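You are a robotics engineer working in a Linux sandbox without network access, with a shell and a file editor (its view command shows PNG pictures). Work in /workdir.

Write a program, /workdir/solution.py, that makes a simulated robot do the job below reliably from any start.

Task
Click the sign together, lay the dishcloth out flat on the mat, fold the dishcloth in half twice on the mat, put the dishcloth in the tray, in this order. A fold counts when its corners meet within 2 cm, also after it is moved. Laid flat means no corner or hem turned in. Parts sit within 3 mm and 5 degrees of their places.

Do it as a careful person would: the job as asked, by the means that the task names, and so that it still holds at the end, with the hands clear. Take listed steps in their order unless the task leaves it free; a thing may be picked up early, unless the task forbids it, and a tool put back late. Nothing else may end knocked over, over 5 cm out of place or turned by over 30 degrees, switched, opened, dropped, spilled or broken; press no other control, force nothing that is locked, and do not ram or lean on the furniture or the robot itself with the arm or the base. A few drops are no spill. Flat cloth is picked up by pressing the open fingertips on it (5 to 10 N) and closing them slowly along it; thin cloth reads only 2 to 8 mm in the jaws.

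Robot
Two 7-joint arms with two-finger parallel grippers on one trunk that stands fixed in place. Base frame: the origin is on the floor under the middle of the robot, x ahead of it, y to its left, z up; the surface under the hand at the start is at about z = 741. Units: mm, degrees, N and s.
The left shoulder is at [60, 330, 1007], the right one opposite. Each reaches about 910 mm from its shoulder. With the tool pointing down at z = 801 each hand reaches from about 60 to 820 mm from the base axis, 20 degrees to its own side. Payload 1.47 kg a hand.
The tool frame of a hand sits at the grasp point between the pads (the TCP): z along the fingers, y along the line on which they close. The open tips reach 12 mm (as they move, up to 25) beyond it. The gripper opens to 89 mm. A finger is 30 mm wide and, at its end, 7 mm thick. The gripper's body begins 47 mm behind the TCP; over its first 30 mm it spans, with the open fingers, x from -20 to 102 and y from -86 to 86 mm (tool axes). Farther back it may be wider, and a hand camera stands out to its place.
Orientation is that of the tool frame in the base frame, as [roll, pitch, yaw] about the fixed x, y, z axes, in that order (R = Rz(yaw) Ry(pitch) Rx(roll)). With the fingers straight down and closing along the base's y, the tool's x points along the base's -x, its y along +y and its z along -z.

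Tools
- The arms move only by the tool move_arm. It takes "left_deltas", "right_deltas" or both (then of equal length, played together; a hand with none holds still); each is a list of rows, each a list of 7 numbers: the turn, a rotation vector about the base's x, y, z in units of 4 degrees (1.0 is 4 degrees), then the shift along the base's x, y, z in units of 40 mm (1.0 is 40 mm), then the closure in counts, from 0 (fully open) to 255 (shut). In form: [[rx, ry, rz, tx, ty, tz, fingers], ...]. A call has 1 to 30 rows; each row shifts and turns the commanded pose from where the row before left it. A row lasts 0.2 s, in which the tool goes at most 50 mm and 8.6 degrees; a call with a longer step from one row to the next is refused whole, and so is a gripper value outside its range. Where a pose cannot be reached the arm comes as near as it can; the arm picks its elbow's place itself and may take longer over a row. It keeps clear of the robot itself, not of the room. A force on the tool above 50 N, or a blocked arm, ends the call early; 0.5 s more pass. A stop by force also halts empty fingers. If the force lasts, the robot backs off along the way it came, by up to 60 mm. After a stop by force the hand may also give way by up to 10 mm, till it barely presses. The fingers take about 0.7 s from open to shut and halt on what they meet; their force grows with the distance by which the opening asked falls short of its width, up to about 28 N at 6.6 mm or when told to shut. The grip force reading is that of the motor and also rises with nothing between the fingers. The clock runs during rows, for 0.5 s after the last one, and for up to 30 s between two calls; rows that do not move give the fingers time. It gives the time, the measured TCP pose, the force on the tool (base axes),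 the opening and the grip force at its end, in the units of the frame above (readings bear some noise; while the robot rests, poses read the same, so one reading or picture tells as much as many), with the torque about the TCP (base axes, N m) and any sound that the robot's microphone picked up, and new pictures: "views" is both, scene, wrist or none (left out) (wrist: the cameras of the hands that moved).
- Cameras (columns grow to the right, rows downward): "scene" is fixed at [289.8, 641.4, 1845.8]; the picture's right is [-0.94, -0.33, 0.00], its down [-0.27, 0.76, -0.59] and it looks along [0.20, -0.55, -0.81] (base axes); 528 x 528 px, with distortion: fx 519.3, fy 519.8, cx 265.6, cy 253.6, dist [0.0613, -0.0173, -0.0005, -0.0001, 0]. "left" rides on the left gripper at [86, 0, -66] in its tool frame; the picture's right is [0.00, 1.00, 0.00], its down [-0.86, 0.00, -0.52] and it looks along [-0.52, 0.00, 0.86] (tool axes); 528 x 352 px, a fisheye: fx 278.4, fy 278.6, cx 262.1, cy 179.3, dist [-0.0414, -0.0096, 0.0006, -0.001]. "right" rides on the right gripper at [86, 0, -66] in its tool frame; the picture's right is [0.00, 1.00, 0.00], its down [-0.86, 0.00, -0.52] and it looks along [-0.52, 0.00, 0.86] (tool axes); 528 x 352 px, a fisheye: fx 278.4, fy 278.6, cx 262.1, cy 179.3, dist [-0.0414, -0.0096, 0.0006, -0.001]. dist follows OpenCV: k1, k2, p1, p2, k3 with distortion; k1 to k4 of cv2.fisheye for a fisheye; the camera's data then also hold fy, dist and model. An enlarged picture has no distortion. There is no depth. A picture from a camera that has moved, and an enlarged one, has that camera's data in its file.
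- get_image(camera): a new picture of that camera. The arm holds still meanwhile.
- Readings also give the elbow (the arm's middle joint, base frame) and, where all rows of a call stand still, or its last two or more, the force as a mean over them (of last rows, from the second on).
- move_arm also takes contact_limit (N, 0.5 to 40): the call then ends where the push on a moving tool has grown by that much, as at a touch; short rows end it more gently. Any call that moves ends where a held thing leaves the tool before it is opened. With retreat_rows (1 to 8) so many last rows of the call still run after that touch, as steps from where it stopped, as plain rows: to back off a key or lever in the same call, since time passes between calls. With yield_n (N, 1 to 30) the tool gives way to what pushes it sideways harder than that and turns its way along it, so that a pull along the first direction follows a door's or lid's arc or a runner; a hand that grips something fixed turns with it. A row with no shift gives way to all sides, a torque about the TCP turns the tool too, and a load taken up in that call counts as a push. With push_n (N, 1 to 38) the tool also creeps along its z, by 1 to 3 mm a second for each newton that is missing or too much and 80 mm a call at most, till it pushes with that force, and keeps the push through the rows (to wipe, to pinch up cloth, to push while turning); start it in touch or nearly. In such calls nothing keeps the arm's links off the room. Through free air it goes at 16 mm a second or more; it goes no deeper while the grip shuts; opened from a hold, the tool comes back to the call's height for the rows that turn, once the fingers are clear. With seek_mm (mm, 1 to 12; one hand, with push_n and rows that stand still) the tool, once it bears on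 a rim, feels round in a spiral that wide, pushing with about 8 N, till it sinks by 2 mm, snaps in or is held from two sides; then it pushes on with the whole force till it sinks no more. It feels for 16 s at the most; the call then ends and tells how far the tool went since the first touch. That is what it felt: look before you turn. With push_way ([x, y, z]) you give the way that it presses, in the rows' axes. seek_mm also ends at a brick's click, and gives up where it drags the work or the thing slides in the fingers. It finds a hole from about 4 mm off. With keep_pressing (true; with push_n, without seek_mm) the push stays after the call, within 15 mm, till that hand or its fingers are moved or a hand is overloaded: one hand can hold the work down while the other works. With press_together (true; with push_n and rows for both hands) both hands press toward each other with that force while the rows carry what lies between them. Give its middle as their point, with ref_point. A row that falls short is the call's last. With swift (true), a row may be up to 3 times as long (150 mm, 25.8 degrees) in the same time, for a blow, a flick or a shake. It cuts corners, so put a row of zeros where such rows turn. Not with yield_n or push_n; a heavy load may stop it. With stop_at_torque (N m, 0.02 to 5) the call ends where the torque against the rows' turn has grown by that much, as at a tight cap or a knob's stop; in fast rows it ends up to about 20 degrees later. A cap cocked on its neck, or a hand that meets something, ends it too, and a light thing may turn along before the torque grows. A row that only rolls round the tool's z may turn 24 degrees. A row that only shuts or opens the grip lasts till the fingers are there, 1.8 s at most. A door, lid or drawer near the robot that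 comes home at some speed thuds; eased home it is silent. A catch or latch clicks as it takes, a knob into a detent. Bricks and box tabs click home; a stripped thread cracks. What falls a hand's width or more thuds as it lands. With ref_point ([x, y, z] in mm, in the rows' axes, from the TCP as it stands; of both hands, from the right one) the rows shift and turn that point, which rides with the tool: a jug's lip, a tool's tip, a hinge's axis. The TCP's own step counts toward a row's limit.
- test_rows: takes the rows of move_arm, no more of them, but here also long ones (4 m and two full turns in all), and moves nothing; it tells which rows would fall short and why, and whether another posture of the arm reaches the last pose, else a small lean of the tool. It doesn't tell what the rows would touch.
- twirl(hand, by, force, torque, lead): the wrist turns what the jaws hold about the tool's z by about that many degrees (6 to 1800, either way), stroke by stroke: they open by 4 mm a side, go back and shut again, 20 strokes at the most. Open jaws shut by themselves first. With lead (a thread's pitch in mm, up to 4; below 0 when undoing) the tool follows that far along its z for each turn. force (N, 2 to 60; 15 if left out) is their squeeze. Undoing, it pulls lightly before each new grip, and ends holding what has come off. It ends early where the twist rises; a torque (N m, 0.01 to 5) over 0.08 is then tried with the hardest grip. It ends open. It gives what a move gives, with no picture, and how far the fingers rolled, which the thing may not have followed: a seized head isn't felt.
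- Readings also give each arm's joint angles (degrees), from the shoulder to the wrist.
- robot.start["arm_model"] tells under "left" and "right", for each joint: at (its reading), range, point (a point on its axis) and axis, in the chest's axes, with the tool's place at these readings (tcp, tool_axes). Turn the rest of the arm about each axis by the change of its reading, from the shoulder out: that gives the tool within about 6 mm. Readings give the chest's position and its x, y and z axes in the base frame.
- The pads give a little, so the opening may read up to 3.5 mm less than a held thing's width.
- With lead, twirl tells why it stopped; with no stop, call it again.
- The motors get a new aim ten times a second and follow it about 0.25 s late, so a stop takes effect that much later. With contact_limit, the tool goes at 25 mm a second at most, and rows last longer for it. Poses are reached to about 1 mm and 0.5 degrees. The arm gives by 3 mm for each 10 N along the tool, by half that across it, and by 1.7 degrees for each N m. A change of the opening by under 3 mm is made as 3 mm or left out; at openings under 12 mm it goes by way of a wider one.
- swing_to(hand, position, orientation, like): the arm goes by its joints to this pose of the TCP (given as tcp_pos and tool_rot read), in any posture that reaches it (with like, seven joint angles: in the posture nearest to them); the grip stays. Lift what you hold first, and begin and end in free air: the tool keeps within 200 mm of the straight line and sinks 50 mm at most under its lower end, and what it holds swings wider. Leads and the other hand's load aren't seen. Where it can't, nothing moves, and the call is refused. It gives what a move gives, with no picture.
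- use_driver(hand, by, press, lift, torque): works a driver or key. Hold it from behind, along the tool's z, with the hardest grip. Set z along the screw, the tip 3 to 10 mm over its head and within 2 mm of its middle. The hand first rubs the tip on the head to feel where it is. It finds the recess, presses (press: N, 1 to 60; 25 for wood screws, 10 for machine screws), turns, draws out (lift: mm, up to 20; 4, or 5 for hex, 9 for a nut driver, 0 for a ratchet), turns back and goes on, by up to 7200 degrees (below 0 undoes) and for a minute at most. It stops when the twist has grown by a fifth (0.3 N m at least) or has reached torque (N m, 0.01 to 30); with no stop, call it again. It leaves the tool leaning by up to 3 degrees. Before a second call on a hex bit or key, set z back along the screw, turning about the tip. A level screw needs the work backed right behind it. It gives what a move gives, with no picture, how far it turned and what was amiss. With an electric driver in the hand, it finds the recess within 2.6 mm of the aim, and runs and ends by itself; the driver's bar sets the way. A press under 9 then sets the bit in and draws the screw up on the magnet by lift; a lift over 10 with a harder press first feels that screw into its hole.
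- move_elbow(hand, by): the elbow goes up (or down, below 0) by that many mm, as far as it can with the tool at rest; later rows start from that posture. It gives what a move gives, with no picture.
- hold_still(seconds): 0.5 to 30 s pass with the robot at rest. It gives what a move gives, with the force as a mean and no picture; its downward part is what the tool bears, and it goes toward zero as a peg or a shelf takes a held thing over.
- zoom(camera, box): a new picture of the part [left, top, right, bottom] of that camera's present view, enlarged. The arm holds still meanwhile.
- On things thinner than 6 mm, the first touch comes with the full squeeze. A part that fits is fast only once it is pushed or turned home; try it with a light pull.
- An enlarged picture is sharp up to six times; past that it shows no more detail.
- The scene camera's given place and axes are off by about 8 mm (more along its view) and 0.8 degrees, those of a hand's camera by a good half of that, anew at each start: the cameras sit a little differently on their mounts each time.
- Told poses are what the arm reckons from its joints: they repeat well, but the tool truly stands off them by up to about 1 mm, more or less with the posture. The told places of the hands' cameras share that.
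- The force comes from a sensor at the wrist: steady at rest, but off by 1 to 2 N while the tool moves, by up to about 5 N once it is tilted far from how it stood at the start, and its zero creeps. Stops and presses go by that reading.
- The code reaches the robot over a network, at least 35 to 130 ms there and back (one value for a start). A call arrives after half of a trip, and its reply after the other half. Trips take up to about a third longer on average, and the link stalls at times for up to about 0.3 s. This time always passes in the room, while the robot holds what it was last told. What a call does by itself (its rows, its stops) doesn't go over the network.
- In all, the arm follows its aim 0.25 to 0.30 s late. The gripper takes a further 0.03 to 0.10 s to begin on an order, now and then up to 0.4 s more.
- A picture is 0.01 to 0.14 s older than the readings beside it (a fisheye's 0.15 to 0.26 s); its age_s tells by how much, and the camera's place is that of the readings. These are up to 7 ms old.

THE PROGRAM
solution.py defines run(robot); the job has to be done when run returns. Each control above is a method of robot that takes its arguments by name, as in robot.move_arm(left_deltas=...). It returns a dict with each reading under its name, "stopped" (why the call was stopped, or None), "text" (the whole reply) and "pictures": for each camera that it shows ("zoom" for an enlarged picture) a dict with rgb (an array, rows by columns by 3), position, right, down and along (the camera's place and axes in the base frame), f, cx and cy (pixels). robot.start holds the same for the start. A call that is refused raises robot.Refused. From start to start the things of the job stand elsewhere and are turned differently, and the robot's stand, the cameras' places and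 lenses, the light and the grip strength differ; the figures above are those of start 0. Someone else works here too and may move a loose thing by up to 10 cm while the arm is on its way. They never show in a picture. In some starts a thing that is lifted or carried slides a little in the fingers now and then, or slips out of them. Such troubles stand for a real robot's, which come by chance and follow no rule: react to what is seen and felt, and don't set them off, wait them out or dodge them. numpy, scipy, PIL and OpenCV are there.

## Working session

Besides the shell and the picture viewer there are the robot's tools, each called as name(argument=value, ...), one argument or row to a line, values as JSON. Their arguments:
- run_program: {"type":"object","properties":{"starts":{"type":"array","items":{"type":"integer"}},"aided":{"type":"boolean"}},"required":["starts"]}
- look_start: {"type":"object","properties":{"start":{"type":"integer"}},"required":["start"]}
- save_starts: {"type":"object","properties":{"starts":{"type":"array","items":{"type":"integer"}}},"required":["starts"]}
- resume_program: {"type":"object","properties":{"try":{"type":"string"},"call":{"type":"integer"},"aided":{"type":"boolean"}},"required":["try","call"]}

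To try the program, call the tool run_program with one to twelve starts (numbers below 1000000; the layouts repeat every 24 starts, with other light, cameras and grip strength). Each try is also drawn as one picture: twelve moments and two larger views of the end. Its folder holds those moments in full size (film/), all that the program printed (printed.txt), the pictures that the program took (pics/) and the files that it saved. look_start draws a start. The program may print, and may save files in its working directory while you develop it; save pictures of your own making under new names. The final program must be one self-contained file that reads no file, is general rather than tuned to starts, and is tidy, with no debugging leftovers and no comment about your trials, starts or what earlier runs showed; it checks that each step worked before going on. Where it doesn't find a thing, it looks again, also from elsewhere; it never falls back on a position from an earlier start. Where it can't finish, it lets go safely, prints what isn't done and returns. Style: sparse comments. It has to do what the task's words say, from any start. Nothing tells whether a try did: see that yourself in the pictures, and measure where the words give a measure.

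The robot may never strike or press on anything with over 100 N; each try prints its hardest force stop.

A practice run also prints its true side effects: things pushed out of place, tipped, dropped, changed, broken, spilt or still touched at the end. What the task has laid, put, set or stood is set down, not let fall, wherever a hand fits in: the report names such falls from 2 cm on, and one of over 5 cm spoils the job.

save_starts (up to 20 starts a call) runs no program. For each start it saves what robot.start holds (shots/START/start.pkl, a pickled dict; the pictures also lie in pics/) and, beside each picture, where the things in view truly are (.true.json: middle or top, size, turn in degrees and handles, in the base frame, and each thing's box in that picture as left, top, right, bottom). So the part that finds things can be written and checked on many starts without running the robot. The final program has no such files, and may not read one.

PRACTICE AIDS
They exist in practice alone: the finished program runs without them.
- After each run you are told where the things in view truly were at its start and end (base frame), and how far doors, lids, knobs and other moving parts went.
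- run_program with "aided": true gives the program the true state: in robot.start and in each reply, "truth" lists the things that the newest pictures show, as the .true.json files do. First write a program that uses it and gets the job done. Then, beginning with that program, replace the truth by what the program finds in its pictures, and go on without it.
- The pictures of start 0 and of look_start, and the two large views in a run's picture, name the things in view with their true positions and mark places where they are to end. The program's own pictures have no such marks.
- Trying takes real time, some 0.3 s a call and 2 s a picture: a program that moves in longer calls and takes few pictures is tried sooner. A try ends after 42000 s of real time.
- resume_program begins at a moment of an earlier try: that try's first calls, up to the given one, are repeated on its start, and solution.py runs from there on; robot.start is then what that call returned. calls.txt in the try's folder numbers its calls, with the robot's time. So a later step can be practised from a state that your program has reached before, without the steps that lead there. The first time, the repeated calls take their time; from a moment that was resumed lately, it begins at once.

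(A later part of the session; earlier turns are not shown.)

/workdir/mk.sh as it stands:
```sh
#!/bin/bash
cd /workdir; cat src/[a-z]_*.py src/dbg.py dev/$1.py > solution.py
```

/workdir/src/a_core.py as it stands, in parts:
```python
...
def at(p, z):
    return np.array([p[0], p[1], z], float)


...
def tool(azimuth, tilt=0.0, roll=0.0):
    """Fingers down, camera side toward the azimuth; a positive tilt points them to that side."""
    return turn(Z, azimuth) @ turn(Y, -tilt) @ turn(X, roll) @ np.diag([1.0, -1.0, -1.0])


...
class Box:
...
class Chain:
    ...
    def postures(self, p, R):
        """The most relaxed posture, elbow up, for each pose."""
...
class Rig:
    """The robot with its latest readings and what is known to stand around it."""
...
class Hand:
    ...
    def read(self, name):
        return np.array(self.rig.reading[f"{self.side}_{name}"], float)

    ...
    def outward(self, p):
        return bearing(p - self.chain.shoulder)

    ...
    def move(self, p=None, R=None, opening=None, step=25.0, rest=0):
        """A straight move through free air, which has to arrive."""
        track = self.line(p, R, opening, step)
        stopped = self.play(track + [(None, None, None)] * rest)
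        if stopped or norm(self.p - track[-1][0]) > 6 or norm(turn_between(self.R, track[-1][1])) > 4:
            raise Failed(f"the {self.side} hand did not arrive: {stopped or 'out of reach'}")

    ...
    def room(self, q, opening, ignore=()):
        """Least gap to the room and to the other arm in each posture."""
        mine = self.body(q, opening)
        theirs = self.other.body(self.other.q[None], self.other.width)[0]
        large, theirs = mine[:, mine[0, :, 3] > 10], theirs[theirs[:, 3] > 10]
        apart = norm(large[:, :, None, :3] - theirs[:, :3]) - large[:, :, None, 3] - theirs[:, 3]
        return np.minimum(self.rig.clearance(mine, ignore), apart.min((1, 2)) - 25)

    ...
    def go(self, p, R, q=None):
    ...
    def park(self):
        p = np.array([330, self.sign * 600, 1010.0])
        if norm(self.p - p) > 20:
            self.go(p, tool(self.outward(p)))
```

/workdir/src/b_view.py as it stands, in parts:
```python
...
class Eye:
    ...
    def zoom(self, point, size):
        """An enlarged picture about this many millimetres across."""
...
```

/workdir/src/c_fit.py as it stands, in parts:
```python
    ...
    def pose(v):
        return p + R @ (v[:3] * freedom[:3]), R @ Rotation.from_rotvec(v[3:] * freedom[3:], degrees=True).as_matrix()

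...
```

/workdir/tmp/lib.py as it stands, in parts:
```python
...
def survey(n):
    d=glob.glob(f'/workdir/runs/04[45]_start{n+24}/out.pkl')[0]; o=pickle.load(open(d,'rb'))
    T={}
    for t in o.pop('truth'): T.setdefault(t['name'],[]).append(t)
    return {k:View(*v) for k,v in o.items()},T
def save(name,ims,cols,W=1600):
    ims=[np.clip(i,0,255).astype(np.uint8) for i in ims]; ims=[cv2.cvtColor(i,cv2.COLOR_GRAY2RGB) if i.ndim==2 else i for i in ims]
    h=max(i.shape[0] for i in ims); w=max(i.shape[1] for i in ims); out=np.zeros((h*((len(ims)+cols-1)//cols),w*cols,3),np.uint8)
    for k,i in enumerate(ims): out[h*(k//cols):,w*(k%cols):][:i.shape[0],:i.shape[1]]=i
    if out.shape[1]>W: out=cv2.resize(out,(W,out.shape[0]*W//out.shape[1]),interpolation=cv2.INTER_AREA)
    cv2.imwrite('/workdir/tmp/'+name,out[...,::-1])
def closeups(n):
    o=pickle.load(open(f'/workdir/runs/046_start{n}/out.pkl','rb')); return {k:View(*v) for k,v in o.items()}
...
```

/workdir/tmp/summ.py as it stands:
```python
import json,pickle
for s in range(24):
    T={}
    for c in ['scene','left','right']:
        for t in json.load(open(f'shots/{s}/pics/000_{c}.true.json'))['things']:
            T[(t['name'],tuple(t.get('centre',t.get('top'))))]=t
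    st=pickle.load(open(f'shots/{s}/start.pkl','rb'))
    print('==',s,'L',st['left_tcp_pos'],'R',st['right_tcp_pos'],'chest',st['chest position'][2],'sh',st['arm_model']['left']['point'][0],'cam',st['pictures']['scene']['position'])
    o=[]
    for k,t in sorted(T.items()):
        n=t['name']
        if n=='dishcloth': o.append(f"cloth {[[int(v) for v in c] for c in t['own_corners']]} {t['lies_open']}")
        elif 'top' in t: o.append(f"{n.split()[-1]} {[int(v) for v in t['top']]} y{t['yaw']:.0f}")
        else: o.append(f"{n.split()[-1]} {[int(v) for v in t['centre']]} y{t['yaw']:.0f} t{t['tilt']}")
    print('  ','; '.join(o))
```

```bash
cd /workdir; cat tmp/ba.py; cat dev/e35.py; cat dev/e33.py; cat dev/e34.py
```

```text
exec(open('/workdir/tmp/lib.py').read())
import scipy.sparse as sp
names='xm yo yi t0 t45 t89 xb yb zb xp zp y0 y45 y89 fx fy fz'.split()
g0=np.array([15,6.5,1.5,25,23.2,12.8,9,13,13,14,.5,0,0,0,27.5,55,15.]); gs=np.array([1,1,.5,1,1,1,2,2,2,1,1,.3,.3,.3,.3,.3,.3])
def fing(g,width):
    d=dict(zip(names,g)); k='0' if width<5 else '45' if width<60 else '89'; w=(float(k) if k=='89' else width)/2+d['y'+k]; t=d['t'+k]
    plate=block((-d['xm'],d['xm']),(w+d['yi'],w+d['yo']),(t-40,t)); back=block((-d['xb'],d['xb']),(w+d['yo'],w+d['yb']),(t-40,t-d['zb'])); pad=block((-d['xp'],d['xp']),(w,w+d['yi']),(t-38,t-d['zp']))
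    return [p*(1,s,1) for p in (plate,back,pad) for s in (1,-1)]
def foot(g): return [block((-g[-3],g[-3]),(-g[-2],g[-2]),(0,g[-1]))]
cams=[]
for n in (48,51,53,55,58,61,65,68):
  V=closeups(n)
  for side in ('left','right'):
    cams.append(([v for k,v in V.items() if k[0]==side and k[1]=='finger'],[(v,at(k[2],740)) for k,v in V.items() if k[0]==side and k[1]=='sign foot']))
def tomount(v,p,R):
    D=v.R@R.T; o=v.picture['position']
    return np.r_[v.R.T@(v.p+D@(o-p)-o),v.R.T@Rotation.from_matrix(D).as_rotvec(degrees=True)]
M=[]
for vs,_ in cams:
    p,R=vs[0].p,vs[0].R
    for reaches in ((9,6,4,2),(1.5,1,.6)):
        p,R,sup=fit([(v,dark(v),stencil(v,placed(knuckles(v.width),p,R),3),fing(g0,v.width)) for v in vs],p,R,[4,4,4,.6,.6,.6],reaches,.25)
    M.append(tomount(vs[0],p,R))
M=np.array(M); g=g0.copy(); nv=sum(len(f) for _,f in cams); E=np.zeros((nv,3))
for it,reach in enumerate((2.5,1.5,.8,.5)):
    obs=[]; j=0
    for i,(vs,fs) in enumerate(cams):
        for v,C in [(v,None) for v in vs]+fs:
            v.mounted(M[i])
            if C is None: loc=fing(g,v.width); p,R=v.p,v.R; hid=stencil(v,placed(knuckles(v.width),p,R),3); jj=None; rr=reach*.6
            else: loc=foot(g); p,R=C+E[j],np.eye(3); hid=own_hand(v,8); jj=j; j+=1; rr=reach*1.5
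            pts,nr=outline(v,placed(loc,p,R),hid,1.5 if C is None else 3); L=(pts-p)@R
            k=np.array([np.argmin([np.maximum(np.maximum(b.min(0)-q,q-b.max(0)),0).sum()+1e-3*np.sort(np.minimum(abs(q-b.min(0)),abs(q-b.max(0))))[:2].sum() for b in loc]) for q in L])
            lo=np.array([b[0] for b in loc])[k]; hi=np.array([b[-1] for b in loc])[k]; fr=(L-lo)/(hi-lo)
            sc=v.focal[0]/norm(pts-v.origin); off,ht=edges(dark(v),v.project(pts),nr,max(2,rr*sc.mean()))
            ok=(ht>(.25 if C is None else .1))
            if C is not None: ok&=fr[:,2]>.99
            obs.append((i,jj,v,C,k[ok],fr[ok],(v.project(pts)+nr*off[:,None])[ok],(nr/sc[:,None])[ok]))
    def unpack(x): return x[:len(g)],x[len(g):len(g)+M.size].reshape(M.shape),x[len(g)+M.size:].reshape(E.shape)
    def res(x):
        g_,M_,E_=unpack(x); out=[]
        for i,jj,v,C,k,fr,tg,nr in obs:
            v.mounted(M_[i]); loc=fing(g_,v.width) if C is None else foot(g_)
            lo=np.array([b[0] for b in loc])[k]; hi=np.array([b[-1] for b in loc])[k]; L=lo+fr*(hi-lo)
            P=L@v.R.T+v.p if C is None else L+C+E_[jj]
            out.append(((v.project(P)-tg)*nr).sum(1)/(.1 if C is None else .3))
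        return np.concatenate(out+[(g_-g0)/gs*.5,(M_/[3,3,3,.3,.3,.3]).ravel()*.7,E_.ravel()/.5*.7])
    x=np.r_[g,M.ravel(),E.ravel()]; n=len(res(x)); S=sp.lil_matrix((n,len(x))); r=0
    for i,jj,v,C,k,*_ in obs:
        S[r:r+len(k),:len(g)]=1; S[r:r+len(k),len(g)+6*i:len(g)+6*i+6]=1
        if jj is not None: S[r:r+len(k),len(g)+M.size+3*jj:len(g)+M.size+3*jj+3]=1
        r+=len(k)
    S[r:]=sp.eye(len(x))
    from scipy.optimize._numdiff import approx_derivative
    for _ in range(5):
        J=approx_derivative(res,x,sparsity=S,abs_step=1e-4,method='2-point').toarray(); e=res(x); w=1/(1+(e/(reach*2))**2); w[r:]=1
        x=x-np.linalg.solve(J.T@(J*w[:,None]),J.T@(w*e))
    g,M,E=unpack(x); print(it,dict(zip(names,g.round(2).tolist())),'med',np.median(abs(res(x)[:r])),'Esd',E.std(0),E.mean(0))
print(M.mean(0),M.std(0)); pickle.dump((g,M,E),open('tmp/ba.pkl','wb'))
for i,(vs,fs) in enumerate(cams):
    for v in vs: v.mounted(np.zeros(6))
    p,R=vs[0].p,vs[0].R
    for reaches in ((9,6,4,2),(1.5,1,.6,.3,.2)):
        p,R,sup=fit([(v,dark(v),stencil(v,placed(knuckles(v.width),p,R),3),fing(g,v.width)) for v in vs],p,R,[4,4,4,.4,.4,.4],reaches,.25)
    m=tomount(vs[0],p,R); o=[]
    for v,C in fs:
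        v.mounted(m); p,R,s=fit([(v,dark(v),own_hand(v,8),foot(g))],C,np.eye(3),[5,5,.01,.01,.01,3]); o.append(np.r_[(p-C)[:2]].round(1).tolist())
    print((m-M[i]).round(2),round(sup,2),o)
ims=[]
for i in (0,2):
    vs,fs=cams[i]
    for v in vs: ims.append(overlay(v.mounted(M[i]),placed(fing(g,v.width),v.p,v.R)))
for i in (0,1,2,3):
    for v,C in cams[i][1]: ims.append(overlay(v.mounted(M[i]),placed(foot(g0),C,np.eye(3)),sp=3))
save('a.png',ims,4,2000)
def run(robot):
    rig=Rig(robot); L,Rr=rig.hands; out={}
    def keep(k,v): out[k]=(v.picture,v.p,v.R,v.width)
    Rr.park()
    for h in (L,Rr):
        R=tool(0,31); h.go(h.eye.pose(at((640,h.sign*130),TABLE),R,390),R); h.eye.wide()
        M=np.array(truth(rig,'mat',False)[0]['top']); F=at(M+[225,100,0],750)
        rig.obstacles={'leaflet':[Box(F+[190,20,130],np.eye(3),(200,460,270))],'parts':[Box(F+[0,0,20],np.eye(3),(220,900,90))]}
        P=M+[50,-60,0]; R=tool(h.outward(P),15); h.go(P+Z*110,R)
        for s in (1,-1): keep((h.side,'finger',89,s),h.eye.zoom(h.p+h.R@[0,s*46,0],60))
        for w in (45,0):
            h.move(opening=w,rest=3); keep((h.side,'finger',w,0),h.eye.zoom(h.p+h.R@[0,0,8],90 if w else 60))
        h.move(opening=89,rest=2)
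        things=[('sign foot',F)]+[(n,np.array(t['centre'])) for n in (('offer card','header clip') if h is L else ('card frame','sign post')) for t in truth(rig,n,False) or []]
        for name,C in things:
            az=h.outward(C); k=0
            for a,tilt,dist in ((az,40,230),(-90*h.sign,25,210),(az+50*h.sign,50,200),(az-40*h.sign,60,200),(az,20,260))[:5 if name=='sign foot' else 3]:
                R=tool(a,tilt); p=h.eye.pose(C,R,dist,8); (q,),(s,)=h.chain.postures(p,R)
                if s>4 or h.room(q[None],89)[0]<10: continue
                h.go(p,R,q); keep((h.side,name,tuple(C),k),h.eye.zoom(C,150 if name=='sign foot' else 120)); k+=1
        h.park()
    pickle.dump(out,open('out.pkl','wb'))
def run(robot):
    rig=Rig(robot); L,h=rig.hands
    h.aim_R=tool(36.6,70); T=np.array([598.4,69.6,798.0]); u=heading(36.6); v=heading(126.6)
    for off in (u*2,-u*2,v*2,-v*2,u*3,-u*3,v*3,-v*3,u*4,-v*4):
        h.move(T+off+Z*16,step=8,rest=1); p0=h.p
        s=h.play(h.line(T+off-Z*4,step=2),contact_limit=3)
        print(off,'at',((p0-T)@u).round(1),((p0-T)@v).round(1),'->',(h.p-T).round(1),h.force,bool(s)); 
        h.move(at(h.aim_p,T[2]+16),step=8)
    dzoom(h,h.p,200); truth(rig,'sign foot'); truth(rig,'sign post')
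    h.move(T+Z*16,step=8,rest=1); h.play(h.line(T-Z*4,step=2),contact_limit=3); show(h)
    for F in (10,15,20,25,30,36):
        h.play([(None,None,None)]*6,push_n=F,push_way=[0,0,-1]); show(h,F)
    dzoom(h,h.p,200); truth(rig,'sign foot'); truth(rig,'sign post')
    h.move(h.p+Z*6,step=2,rest=2); show(h); dzoom(h,h.p,200); truth(rig,'sign foot'); truth(rig,'sign post')
def run(robot):
    rig=Rig(robot); L,Rr=rig.hands; out={}
    F=truth(rig,'mat')
    def keep(k,v): out[k]=(v.picture,v.p,v.R,v.width)
    Rr.park()
    for h,spots in ((L,((430,400),(640,420),(640,140))),(Rr,((640,-60),(640,-350),(440,-130)))):
        for i,s in enumerate(spots):
            R=tool(h.outward(at(s,0)) if s[0]<500 else 0,31 if s[0]>500 else 20); h.go(h.eye.pose(at(s,TABLE),R,390),R); keep((h.side,'survey',i),h.eye.wide())
        if h is L: R=tool(-40,20); h.go(np.array([440,-20,900.]),R)
        else: h.go(at(h.p,900),h.aim_R)
        for s in (1,-1): keep((h.side,'finger',89,s),h.eye.zoom(h.p+h.R@[0,s*46,0],60))
        for w in (40,0):
            h.move(opening=w,rest=3); keep((h.side,'finger',w,0),h.eye.zoom(h.p+h.R@[0,0,8],90 if w else 60))
        h.move(opening=89,rest=2); h.park()
    tr={}
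    for r in [robot.start]+LOG:
        for t in r.get('truth') or []: tr[(t['name'],tuple(np.round(np.array(t.get('centre',t.get('top')))/30)) if 'post' in t['name'] else 0)]=t
    out['truth']=list(tr.values()); pickle.dump(out,open('out.pkl','wb'))
```

```bash
cd /workdir; python3 tmp/summ.py; python3 - <<'E'
import json
d=json.load(open('/workdir/shots/0/pics/000_scene.true.json')) if True else None
print(json.dumps(d)[:4000])
E
ls shots shots/0 shots/0/pics
```

```text
== 0 L [445.0, 674.7, 1034.5] R [416.3, -201.8, 1078.7] chest 1006.8 sh [60.0, 330.0, 0.0] cam [ 289.8  641.4 1845.8]
   frame [678, -317, 769] y-164 t1; cloth [[316, 462, 741], [273, 199, 674], [592, 52, 742], [691, 315, 741]] 1.0; clip [689, 272, 755] y82 t0; mat [490, -100, 741] y-90; card [693, 149, 778] y-87 t4; tray [545, -543, 744] y-80; post [670, -111, 749] y98 t90; post [685, -209, 749] y176 t90
== 1 L [487.7, 387.6, 1034.6] R [451.1, -100.0, 1033.4] chest 1007.1 sh [60.0, 330.0, 0.0] cam [ 269.7 -814.  1393.6]
   block [718, 269, 750] y-76 t0; frame [697, -111, 769] y155 t1; cloth [[274, 496, 736], [271, 214, 738], [672, 205, 741], [676, 479, 741]] 1.0; clip [720, 394, 755] y-136 t0; mat [490, 0, 741] y-90; card [720, 269, 778] y-76 t4; tray [533, -393, 744] y-91; foot [715, 100, 752] y-90 t0; post [685, 221, 750] y-93 t88; post [765, 161, 749] y-97 t90; tray [533, -393, 771] y-91 t0
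== 2 L [406.6, 222.0, 1054.7] R [455.3, -661.8, 1047.0] chest 1007.0 sh [60.0, 330.0, 0.0] cam [ 164.6 -627.9 1720.1]
   block [723, 162, 750] y-62 t0; frame [746, -218, 768] y42 t0; cloth [[273, 397, 711], [276, 119, 690], [634, 90, 742], [655, 361, 741]] 0.95; clip [749, 254, 755] y-138 t0; mat [490, -100, 741] y-90; card [724, 163, 778] y-62 t4; tray [610, -449, 744] y-94; post [621, 190, 749] y124 t90; post [667, -189, 749] y-68 t91; tray [610, -449, 771] y-94 t0
== 3 L [449.7, 108.1, 1037.2] R [562.1, -334.0, 981.7] chest 1007.1 sh [60.0, 330.0, 0.0] cam [ 178.2  985.9 1590.7]
   block [677, 107, 750] y-88 t0; frame [620, -316, 769] y-156 t1; cloth [[218, 345, 702], [217, 64, 725], [614, 88, 741], [593, 368, 741]] 1.0; clip [637, 122, 755] y-90 t0; leaflet [838, -18, 873] y-98 t0; mat [440, -150, 741] y-90; card [679, 107, 778] y-88 t4; tray [544, -545, 744] y-101; foot [665, -50, 752] y-90 t0; post [657, -143, 749] y165 t90; post [663, -226, 749] y-94 t90; tray [544, -545, 771] y-101 t0
== 4 L [446.5, 121.2, 1013.4] R [373.5, -273.5, 1086.1] chest 1006.9 sh [60.0, 330.0, 0.0] cam [ 210.   912.3 1670. ]
   block [642, 78, 750] y-92 t0; frame [619, -209, 769] y18 t1; cloth [[249, 472, 741], [223, 204, 671], [547, 77, 742], [631, 345, 741]] 1.0; clip [706, 148, 755] y96 t0; mat [440, -150, 741] y-90; card [644, 78, 778] y-92 t4; tray [490, -585, 744] y-92; foot [665, -50, 752] y-90 t0; post [659, -328, 749] y115 t90; post [742, -320, 749] y-153 t90
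== 5 L [424.3, 184.6, 1044.6] R [457.9, -658.5, 1002.3] chest 1007.2 sh [60.0, 330.0, 0.0] cam [ 183.3  687.  2005.2]
   block [696, 162, 750] y-103 t0; frame [683, -55, 768] y-178 t0; cloth [[221, 406, 675], [227, 132, 738], [622, 213, 741], [561, 488, 741]] 1.0; clip [634, 251, 755] y95 t0; mat [440, -50, 741] y-90; card [697, 162, 778] y-103 t4; tray [524, -487, 744] y-81; foot [665, 50, 752] y-90 t0; post [677, -166, 749] y-86 t90; post [738, -223, 749] y125 t90; tray [524, -487, 771] y-81 t0
== 6 L [425.1, 323.2, 1006.9] R [457.5, -69.9, 1006.1] chest 1007.0 sh [60.0, 330.0, 0.0] cam [ 161.1  881.1 1910. ]
   block [703, 273, 750] y-88 t0; frame [730, -184, 768] y11 t0; cloth [[241, 553, 741], [213, 275, 709], [593, 205, 742], [638, 483, 741]] 1.0; clip [632, 271, 755] y58 t0; mat [440, 50, 741] y-90; card [705, 273, 778] y-88 t4; tray [475, -394, 744] y-90; foot [665, 150, 752] y-90 t0; post [698, 32, 749] y-12 t90; post [732, 163, 749] y-108 t90; tray [475, -394, 771] y-90 t0
== 7 L [421.7, 190.4, 1055.6] R [542.5, -220.6, 980.7] chest 1006.9 sh [60.0, 330.0, 0.0] cam [ 151.8  935.4 1779. ]
   block [579, 218, 750] y-60 t0; frame [712, -244, 768] y175 t0; cloth [[212, 542, 741], [173, 276, 679], [502, 141, 742], [592, 407, 741]] 1.0; clip [592, 334, 755] y-137 t0; leaflet [812, 90, 873] y-90 t0; mat [390, -50, 741] y-90; card [581, 219, 778] y-60 t4; tray [499, -434, 744] y-95; foot [615, 50, 752] y-90 t0; post [597, -94, 749] y95 t90; post [651, -147, 749] y-98 t90; tray [499, -434, 771] y-95 t0
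== 8 L [473.3, 343.4, 1060.1] R [452.6, -97.4, 1041.6] chest 1006.9 sh [60.0, 330.0, 0.0] cam [ 330.4  790.1 1484.1]
   block [677, 257, 750] y-88 t0; frame [684, -127, 768] y-114 t0; cloth [[273, 526, 741], [222, 265, 677], [545, 121, 742], [633, 347, 741]] 0.97; clip [701, 403, 755] y6 t0; mat [440, 0, 741] y-90; card [679, 257, 778] y-88 t4; tray [522, -421, 744] y-87; foot [665, 100, 752] y-90 t0; post [610, 262, 749] y-27 t90; post [803, -183, 749] y130 t90; tray [522, -421, 771] y-87 t0
== 9 L [390.1, 557.4, 1069.1] R [455.9, -322.1, 1030.5] chest 1007.0 sh [60.0, 330.0, 0.0] cam [ -12.7  875.7 1265.2]
   frame [617, -348, 769] y26 t1; cloth [[259, 416, 741], [270, 134, 741], [672, 145, 741], [661, 426, 741]] 1.0; clip [719, 137, 755] y-104 t0; mat [440, -150, 741] y-90; card [626, 85, 778] y-78 t4; tray [560, -562, 744] y-90; foot [665, -50, 752] y-90 t0; post [661, -264, 749] y-124 t90; post [740, -372, 749] y-28 t90; tray [560, -562, 771] y-90 t0
== 10 L [423.1, 186.4, 1023.9] R [459.4, -656.9, 1013.7] chest 1006.6 sh [60.0, 330.0, 0.0] cam [ 403.1  747.3 1468.2]
   block [741, 163, 750] y-100 t0; frame [700, -240, 768] y-79 t0; cloth [[267, 431, 698], [274, 153, 736], [673, 198, 741], [637, 477, 741]] 1.0; clip [721, 269, 755] y-3 t0; mat [490, -50, 741] y-90; card [743, 162, 778] y-100 t4; tray [592, -472, 744] y-91; foot [715, 50, 752] y-90 t0; post [676, -98, 750] y-20 t91; post [767, -70, 749] y109 t90; tray [592, -472, 771] y-91 t0
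== 11 L [437.6, 386.5, 999.2] R [462.2, -25.8, 1047.2] chest 1007.0 sh [60.0, 330.0, 0.0] cam [ 182.3 1138.5 1650.3]
   block [623, 318, 750] y-119 t0; frame [715, -44, 768] y104 t0; cloth [[233, 651, 740], [225, 379, 673], [556, 277, 742], [623, 550, 741]] 0.99; clip [757, 408, 755] y-20 t0; mat [440, 50, 741] y-90; card [625, 317, 778] y-119 t4; tray [565, -367, 744] y-94; foot [665, 150, 752] y-90 t0; post [615, 53, 750] y-17 t89; post [694, -169, 749] y-71 t90
== 12 L [430.9, 169.2, 1040.2] R [422.2, -189.7, 1064.5] chest 1007.1 sh [60.0, 330.0, 0.0] cam [ 304.2   61.7 1888. ]
   block [665, 196, 750] y-78 t0; frame [670, -179, 768] y164 t0; cloth [[229, 465, 707], [228, 188, 672], [565, 133, 742], [595, 389, 745]] 0.91; clip [578, 326, 755] y92 t0; mat [440, -50, 741] y-90; card [667, 197, 778] y-78 t4; tray [509, -455, 744] y-94; foot [665, 50, 752] y-90 t0; post [657, -271, 749] y-3 t90; post [686, -101, 749] y-130 t90; tray [509, -455, 771] y-94 t0
== 13 L [421.2, 192.2, 1008.6] R [382.6, -567.9, 1064.4] chest 1007.0 sh [60.0, 330.0, 0.0] cam [ 185.3  754.3 1418.9]
   block [613, 223, 750] y-64 t0; frame [709, -202, 768] y-128 t0; cloth [[222, 549, 741], [165, 282, 697], [521, 160, 742], [585, 426, 751]] 1.0; clip [547, 405, 755] y57 t0; leaflet [774, 87, 873] y-91 t0; mat [390, -50, 741] y-90; card [615, 223, 778] y-64 t4; tray [501, -437, 744] y-84; foot [615, 50, 752] y-90 t0; post [591, -142, 749] y-141 t90; post [599, -66, 775] y-109 t0; tray [501, -437, 771] y-84 t0
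== 14 L [425.5, 181.3, 1073.0] R [440.8, -141.2, 1046.4] chest 1007.1 sh [60.0, 330.0, 0.0] cam [ -25.7  970.9 2207.8]
   frame [751, -263, 768] y-141 t0; cloth [[378, 523, 741], [322, 264, 675], [637, 106, 742], [742, 358, 741]] 1.0; clip [779, 326, 755] y-79 t0; mat [540, -50, 741] y-90; card [763, 161, 778] y-71 t4; tray [629, -493, 744] y-84; post [690, 205, 749] y-34 t90; post [721, -60, 749] y54 t91
== 15 L [451.1, 322.8, 996.9] R [460.6, -46.9, 1037.8] chest 1007.1 sh [60.0, 330.0, 0.0] cam [  92.8 -835.  1429.2]
   block [703, 234, 750] y-63 t0; frame [660, -177, 768] y-77 t0; cloth [[234, 454, 741], [347, 196, 742], [717, 353, 741], [604, 610, 741]] 1.0; clip [572, 276, 756] y87 t2; mat [440, 0, 741] y-90; card [705, 235, 778] y-63 t4; tray [496, -449, 744] y-103; foot [665, 100, 752] y-90 t0; post [616, 240, 749] y106 t90; post [681, -8, 749] y-111 t90
== 16 L [452.7, 665.2, 990.1] R [341.0, -615.3, 1087.3] chest 1007.0 sh [60.0, 330.0, 0.0] cam [ 100.6 -689.8 1721.7]
   frame [685, -271, 768] y109 t0; cloth [[279, 408, 740], [264, 128, 729], [661, 114, 754], [680, 375, 741]] 1.0; clip [654, 177, 755] y-109 t0; mat [490, -100, 741] y-90; card [735, 154, 778] y-93 t4; tray [609, -524, 744] y-99; post [696, -180, 749] y25 t90; post [771, -290, 749] y-121 t90; tray [609, -524, 771] y-99 t0
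== 17 L [457.1, 275.8, 1010.5] R [444.8, -127.7, 1031.9] chest 1006.9 sh [60.0, 330.0, 0.0] cam [   90.  -1093.4  1647.2]
   block [686, 215, 750] y-70 t0; frame [640, -146, 769] y-168 t1; cloth [[231, 485, 689], [228, 206, 674], [569, 178, 742], [584, 459, 741]] 0.92; clip [717, 326, 755] y-90 t0; mat [440, 0, 741] y-90; card [687, 216, 778] y-70 t4; tray [495, -425, 744] y-99; foot [665, 100, 752] y-90 t0; post [650, -49, 749] y162 t90; post [723, -103, 749] y-98 t90; tray [495, -425, 771] y-99 t0
== 18 L [462.7, 336.4, 979.7] R [533.2, -62.9, 1031.5] chest 1007.0 sh [60.0, 330.0, 0.0] cam [  10.5 1133.2 2181.8]
   block [763, 292, 750] y-102 t0; frame [701, 24, 768] y112 t0; cloth [[269, 574, 696], [268, 294, 726], [664, 328, 741], [637, 608, 741]] 1.0; clip [727, 407, 755] y-135 t0; mat [490, 50, 741] y-90; card [765, 291, 778] y-102 t4; tray [561, -386, 744] y-88; foot [715, 150, 752] y-90 t0; post [674, -82, 750] y31 t89; post [688, 312, 749] y-3 t90; tray [561, -386, 771] y-88 t0
== 19 L [374.8, 271.5, 1088.2] R [410.6, -522.9, 1068.4] chest 1006.9 sh [60.0, 330.0, 0.0] cam [ 212.3  973.8 1827.8]
   frame [669, -75, 768] y-85 t3; cloth [[259, 562, 708], [298, 286, 741], [694, 361, 741], [638, 637, 741]] 1.0; clip [718, 443, 755] y-23 t0; mat [490, 50, 741] y-90; card [709, 313, 778] y-87 t4; tray [551, -321, 744] y-99; post [704, 47, 749] y46 t90; post [780, -97, 749] y-25 t90; tray [551, -321, 771] y-99 t0
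== 20 L [397.3, 236.5, 1069.8] R [475.5, -134.4, 1033.4] chest 1007.2 sh [60.0, 330.0, 0.0] cam [ -23.4  980.3 1586.4]
   block [639, 204, 750] y-94 t0; frame [681, -186, 768] y-6 t0; cloth [[216, 466, 708], [216, 185, 727], [615, 202, 741], [599, 483, 741]] 1.0; clip [622, 384, 755] y91 t0; mat [440, -50, 741] y-90; card [641, 204, 778] y-94 t4; tray [522, -482, 744] y-93; foot [665, 50, 752] y-90 t0; post [662, -80, 749] y113 t90; post [790, -135, 749] y11 t90; tray [522, -482, 771] y-93 t0
== 21 L [344.0, 612.7, 1045.8] R [443.9, -131.2, 1019.4] chest 1006.9 sh [60.0, 330.0, 0.0] cam [ 236.5 -609.4 1772.1]
   frame [787, -276, 768] y92 t0; cloth [[208, 456, 683], [266, 192, 741], [646, 324, 741], [550, 588, 741]] 1.0; clip [790, 311, 755] y-82 t0; mat [440, -50, 741] y-90; card [685, 183, 778] y-116 t4; tray [554, -489, 744] y-91; foot [665, 50, 752] y-90 t0; post [626, -139, 749] y47 t90; post [629, -279, 749] y-42 t91
== 22 L [412.0, 211.3, 1088.9] R [490.0, -615.3, 1004.7] chest 1006.9 sh [60.0, 330.0, 0.0] cam [4.0000e-01 1.0623e+03 2.2167e+03]
   block [637, 301, 750] y-62 t0; frame [702, -204, 768] y-170 t0; cloth [[227, 515, 731], [223, 237, 686], [576, 168, 742], [620, 446, 741]] 1.0; clip [679, 409, 755] y107 t0; mat [440, 0, 741] y-90; card [639, 301, 778] y-62 t4; tray [540, -423, 744] y-98; foot [665, 100, 752] y-90 t0; post [645, -81, 749] y-127 t90; post [761, -99, 749] y-139 t90; carton [870, -520, 795] y-90 t0; tray [540, -423, 771] y-98 t0
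== 23 L [421.7, 190.7, 1016.0] R [364.1, -142.3, 1079.2] chest 1007.0 sh [60.0, 330.0, 0.0] cam [ 353.8  572.7 1669.7]
   block [756, 192, 750] y-61 t0; frame [769, -265, 768] y-172 t0; cloth [[267, 393, 703], [269, 112, 731], [666, 141, 741], [634, 399, 772]] 1.0; clip [639, 404, 755] y-21 t0; mat [490, -50, 741] y-90; card [757, 193, 778] y-61 t4; tray [537, -486, 744] y-103; foot [715, 50, 752] y-90 t0; post [698, -104, 749] y169 t90; post [768, 85, 749] y62 t90
{"time_s": 0.0, "things": [{"name": "card frame", "centre": [678.0, -317.0, 769.0], "size": [94.0, 20.0, 56.0], "yaw": -164.0, "tilt": 1, "foot_top_z": [740.0, 797.0], "box": [228, 164, 262, 183]}, {"name": "offer card", "centre": [693.0, 149.0, 778.0], "size": [84.0, 2.0, 60.0], "yaw": -87.0, "tilt": 4, "foot_top_z": [748.0, 808.0], "box": [161, 284, 180, 328]}, {"name": "header clip", "centre": [689.0, 272.0, 755.0], "size": [70.0, 12.0, 30.0], "yaw": 82.0, "tilt": 0, "foot_top_z": [740.0, 770.0], "box": [139, 340, 163, 374]}, {"name": "sign post", "centre": [685.0, -209.0, 749.0], "size": [18.0, 18.0, 71.0], "yaw": 176.0, "tilt": 90, "foot_top_z": [740.0, 758.0], "box": [217, 198, 242, 210]}, {"name": "sign post", "centre": [670.0, -111.0, 749.0], "size": [18.0, 18.0, 71.0], "yaw": 98.0, "tilt": 90, "foot_top_z": [740.0, 758.0], "box": [217, 220, 228, 244]}, {"name": "dishcloth", "centre": [458.0, 253.0, 739.0], "corners": [[691.0, 315.0, 741.0], [316.0, 462.0, 741.0], [277.0, 180.0, 719.0], [592.0, 52.0, 742.0]], "top_z": 744.0, "own_corners": [[316.0, 462.0, 741.0], [273.0, 199.0, 674.0], [592.0, 52.0, 742.0], [691.0, 315.0, 741.0]], "lies_open": 1.0, "box": [141, 292, 339, 509]}, {"name": "mat", "top": [490.0, -100.0, 741.0], "size": [460.0, 330.0], "yaw": -90.0}, {"name": "show tray", "top": [545.0, -543.0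, 744.0], "size": [177.0, 264.0], "yaw": -80.0}]}
shots:
0
1
10
11
12
13
14
15
16
17
18
19
2
20
21
22
23
3
4
5
6
7
8
9

shots/0:
pics
start.pkl

shots/0/pics:
000_left.json
000_left.png
000_left.true.json
000_right.json
000_right.png
000_right.true.json
000_scene.json
000_scene.png
000_scene.true.json
```

```bash
cd /workdir; cat > tmp/t.py <<'E'
exec(open('/workdir/tmp/lib.py').read())
V,T=survey(7)
save('a.png',[v.rgb for k,v in V.items() if k[1]=='survey'],3)
V=closeups(55)
print([ (k[0],k[1],v.rgb.shape, v.picture['f'], v.picture['cx'], v.picture['cy']) for k,v in V.items()])
save('b.png',[v.rgb for k,v in V.items()],7,2000)
E
python3 tmp/t.py; cat runs/046_start55/pics/*zoom*.json | head -c 1500
```

```text
[('left', 'finger', (528, 528, 3), 638.6, -99.7, -59.7), ('left', 'finger', (528, 528, 3), 638.2, 628.0, -58.6), ('left', 'finger', (528, 528, 3), 550.8, 264.2, 86.1), ('left', 'finger', (528, 528, 3), 841.3, 264.2, -53.6), ('left', 'sign foot', (528, 528, 3), 728.8, 265.8, 388.2), ('left', 'sign foot', (528, 528, 3), 849.9, 267.8, 397.8), ('left', 'offer card', (528, 528, 3), 945.0, 264.3, 415.1), ('left', 'offer card', (528, 528, 3), 856.1, 265.9, 400.2), ('left', 'offer card', (528, 528, 3), 806.5, 266.0, 395.7), ('left', 'header clip', (528, 528, 3), 946.6, 264.3, 413.2), ('left', 'header clip', (528, 528, 3), 856.1, 269.7, 400.2), ('right', 'finger', (528, 528, 3), 643.6, -100.5, -53.4), ('right', 'finger', (528, 528, 3), 642.8, 628.7, -53.2), ('right', 'finger', (528, 528, 3), 550.8, 264.2, 87.2), ('right', 'finger', (528, 528, 3), 849.3, 264.2, -44.9), ('right', 'sign foot', (528, 528, 3), 740.8, 265.8, 383.1), ('right', 'sign foot', (528, 528, 3), 849.9, 267.8, 397.8), ('right', 'card frame', (528, 528, 3), 954.2, 262.2, 410.5), ('right', 'card frame',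 (528, 528, 3), 856.1, 265.9, 400.2), ('right', 'sign post', (528, 528, 3), 946.6, 264.3, 411.4), ('right', 'sign post', (528, 528, 3), 856.7, 269.5, 397.0), ('right', 'sign post', (528, 528, 3), 955.1, 266.2, 410.6), ('right', 'sign post', (528, 528, 3), 860.2, 264.2, 404.5)]
{"position": [482.7, -161.4, 936.3], "right": [-0.7569, -0.6535, -0.0014], "down": [-0.6275, 0.7262, 0.2809], "along": [-0.1826, 0.2135, -0.9597], "f": 638.6, "cx": -99.7, "cy": -59.7, "age_s": 0.216}{"position": [483.1, -161.3, 936.6], "right": [-0.7564, -0.6541, -0.0012], "down": [-0.628, 0.7258, 0.2808], "along": [-0.1828, 0.2131, -0.9598], "f": 638.2, "cx": 628.0, "cy": -58.6, "age_s": 0.203}{"position": [483.3, -161.1, 936.5], "right": [-0.756, -0.6546, -0.0007], "down": [-0.6283, 0.7255, 0.2807], "along": [-0.1833, 0.2127, -0.9598], "f": 550.8, "cx": 264.2, "cy": 86.1, "age_s": 0.2}{"position": [483.3, -161.1, 936.5], "right": [-0.756, -0.6545, -0.0007], "down": [-0.6283, 0.7255, 0.2808], "along": [-0.1833, 0.2127, -0.9598], "f": 841.3, "cx": 264.2, "cy": -53.6, "age_s": 0.231}{"position": [554.7, 79.7, 968.2], "right": [-0.452, -0.892, -0.0006], "down": [-0.8811, 0.4466, -0.1557], "along": [0.1391, -0.0699, -0.9878], "f": 728.8, "cx": 265.8, "cy": 388.2, "age_s": 0.219}{"position": [627.0, 42.6, 1009.0], "right": [-0.4527, -0.8917, -0.0011], "down": [-0.8754, 0.4442, 0.1909], "along": [-0.1697, 0.0874, -0.9817], "f": 849.9, "cx": 267.8, "cy": 397.8, "age_s": 0.228}{"position": [514.7, 232.9, 997.6], "right": [-0.2073, -0.9783, 0.0001], "down": [-0.9667, 0.2047, -0.1539], "along": [0.1505, -0.032, -0.9881], "f": 945.0, "cx": 264.3, "cy": 415.1, "age_s": 0.215}{"position": [580.6, 226.3, 987.5], "right": [-1.0, -0.0014, 0.0003], "down": [-0.0014, 0.9946, 0.1038], "along"
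```

View /workdir/tmp/a.png

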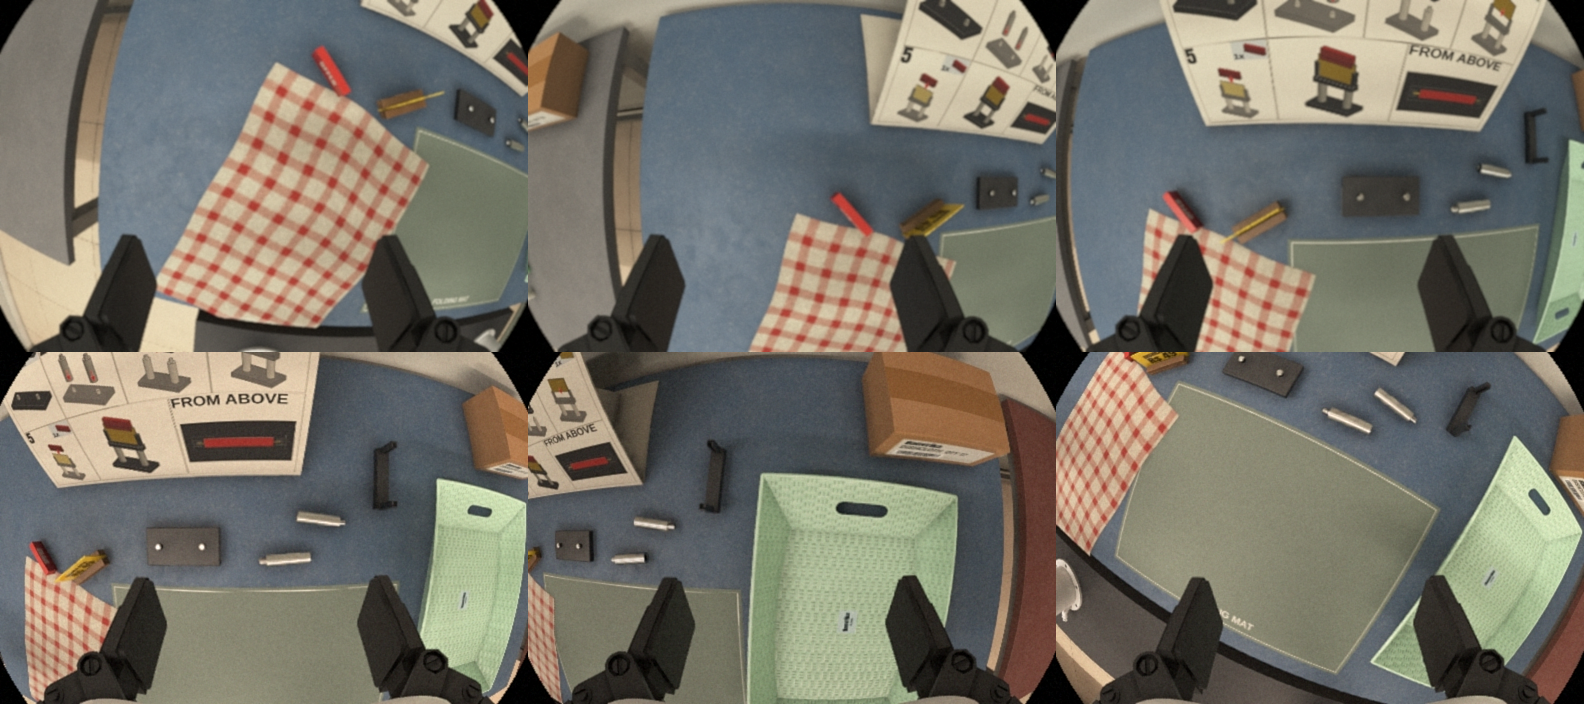

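View /workdir/tmp/b.png

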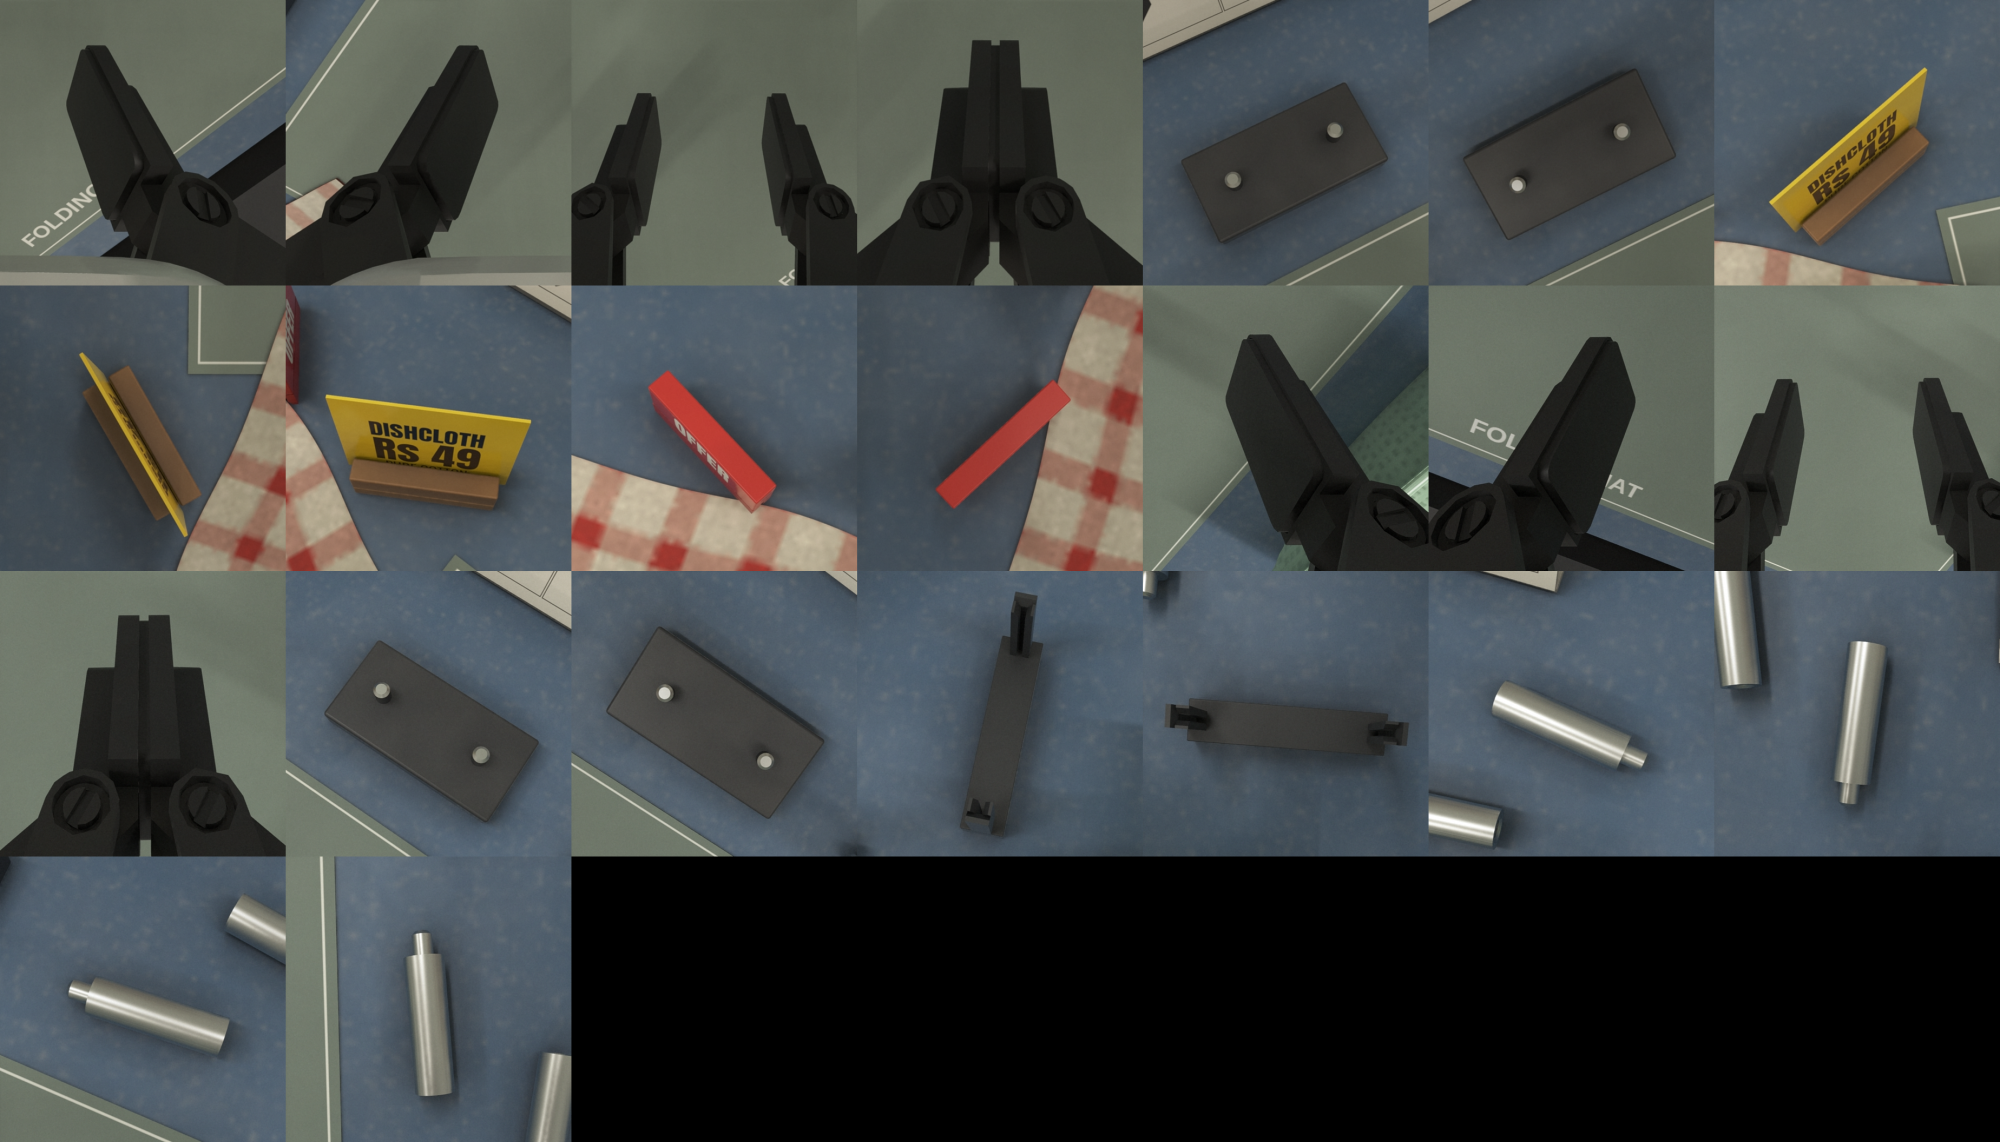

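```bash
cd /workdir; cat > dev/e36.py <<'E'
def run(robot):
    rig=Rig(robot); L,Rr=rig.hands; out={}; rng=np.random.default_rng(1)
    def keep(k,v): out[k]=(v.picture,v.p,v.R,v.width)
    Rr.park(); M=np.array([390,-50,741.]); F=at(M+[225,100,0],760)
    rig.obstacles={'leaflet':[Box(F+[190,20,130],np.eye(3),(200,460,270))],'parts':[Box(F+[0,0,10],np.eye(3),(220,900,80))]}
    for h in (L,Rr):
        for j,(P,R) in enumerate(((M+[20,-20,110],tool(h.outward(M),15)),(M+[20,-20,110],tool(h.outward(M)+60*h.sign,50)))):
            h.go(P,R)
            for s in (1,-1): keep((h.side,'finger',89,s,j),h.eye.zoom(h.p+h.R@[0,s*46,0],60))
            for w in (60,30,0):
                h.move(opening=w,rest=3); keep((h.side,'finger',w,0,j),h.eye.zoom(h.p+h.R@[0,0,8],w+45 if w else 60))
            h.move(opening=89,rest=2)
        k=0; az=h.outward(F)
        for a in (-100,-60,-30,0,30,60,100):
            for tilt,dist,pitch in ((20,190,0),(45,240,15),(70,200,8),(31,330,0)):
                if dist>300 and a not in (-60,0,60): continue
                R=tool(az+a,tilt); p=h.eye.pose(F,R,dist,pitch); (q,),(s,)=h.chain.postures(p,R)
                if s>8 or h.room(q[None],89)[0]<8: continue
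                try: h.go(p,R,q)
                except Failed as e: print(e); continue
                keep((h.side,'foot',a,tilt),h.eye.zoom(F,150)); k+=1
        print(h.side,k)
        h.park()
    pickle.dump(out,open('out.pkl','wb'))
E
./mk.sh e36
```

```text
(no output)
```

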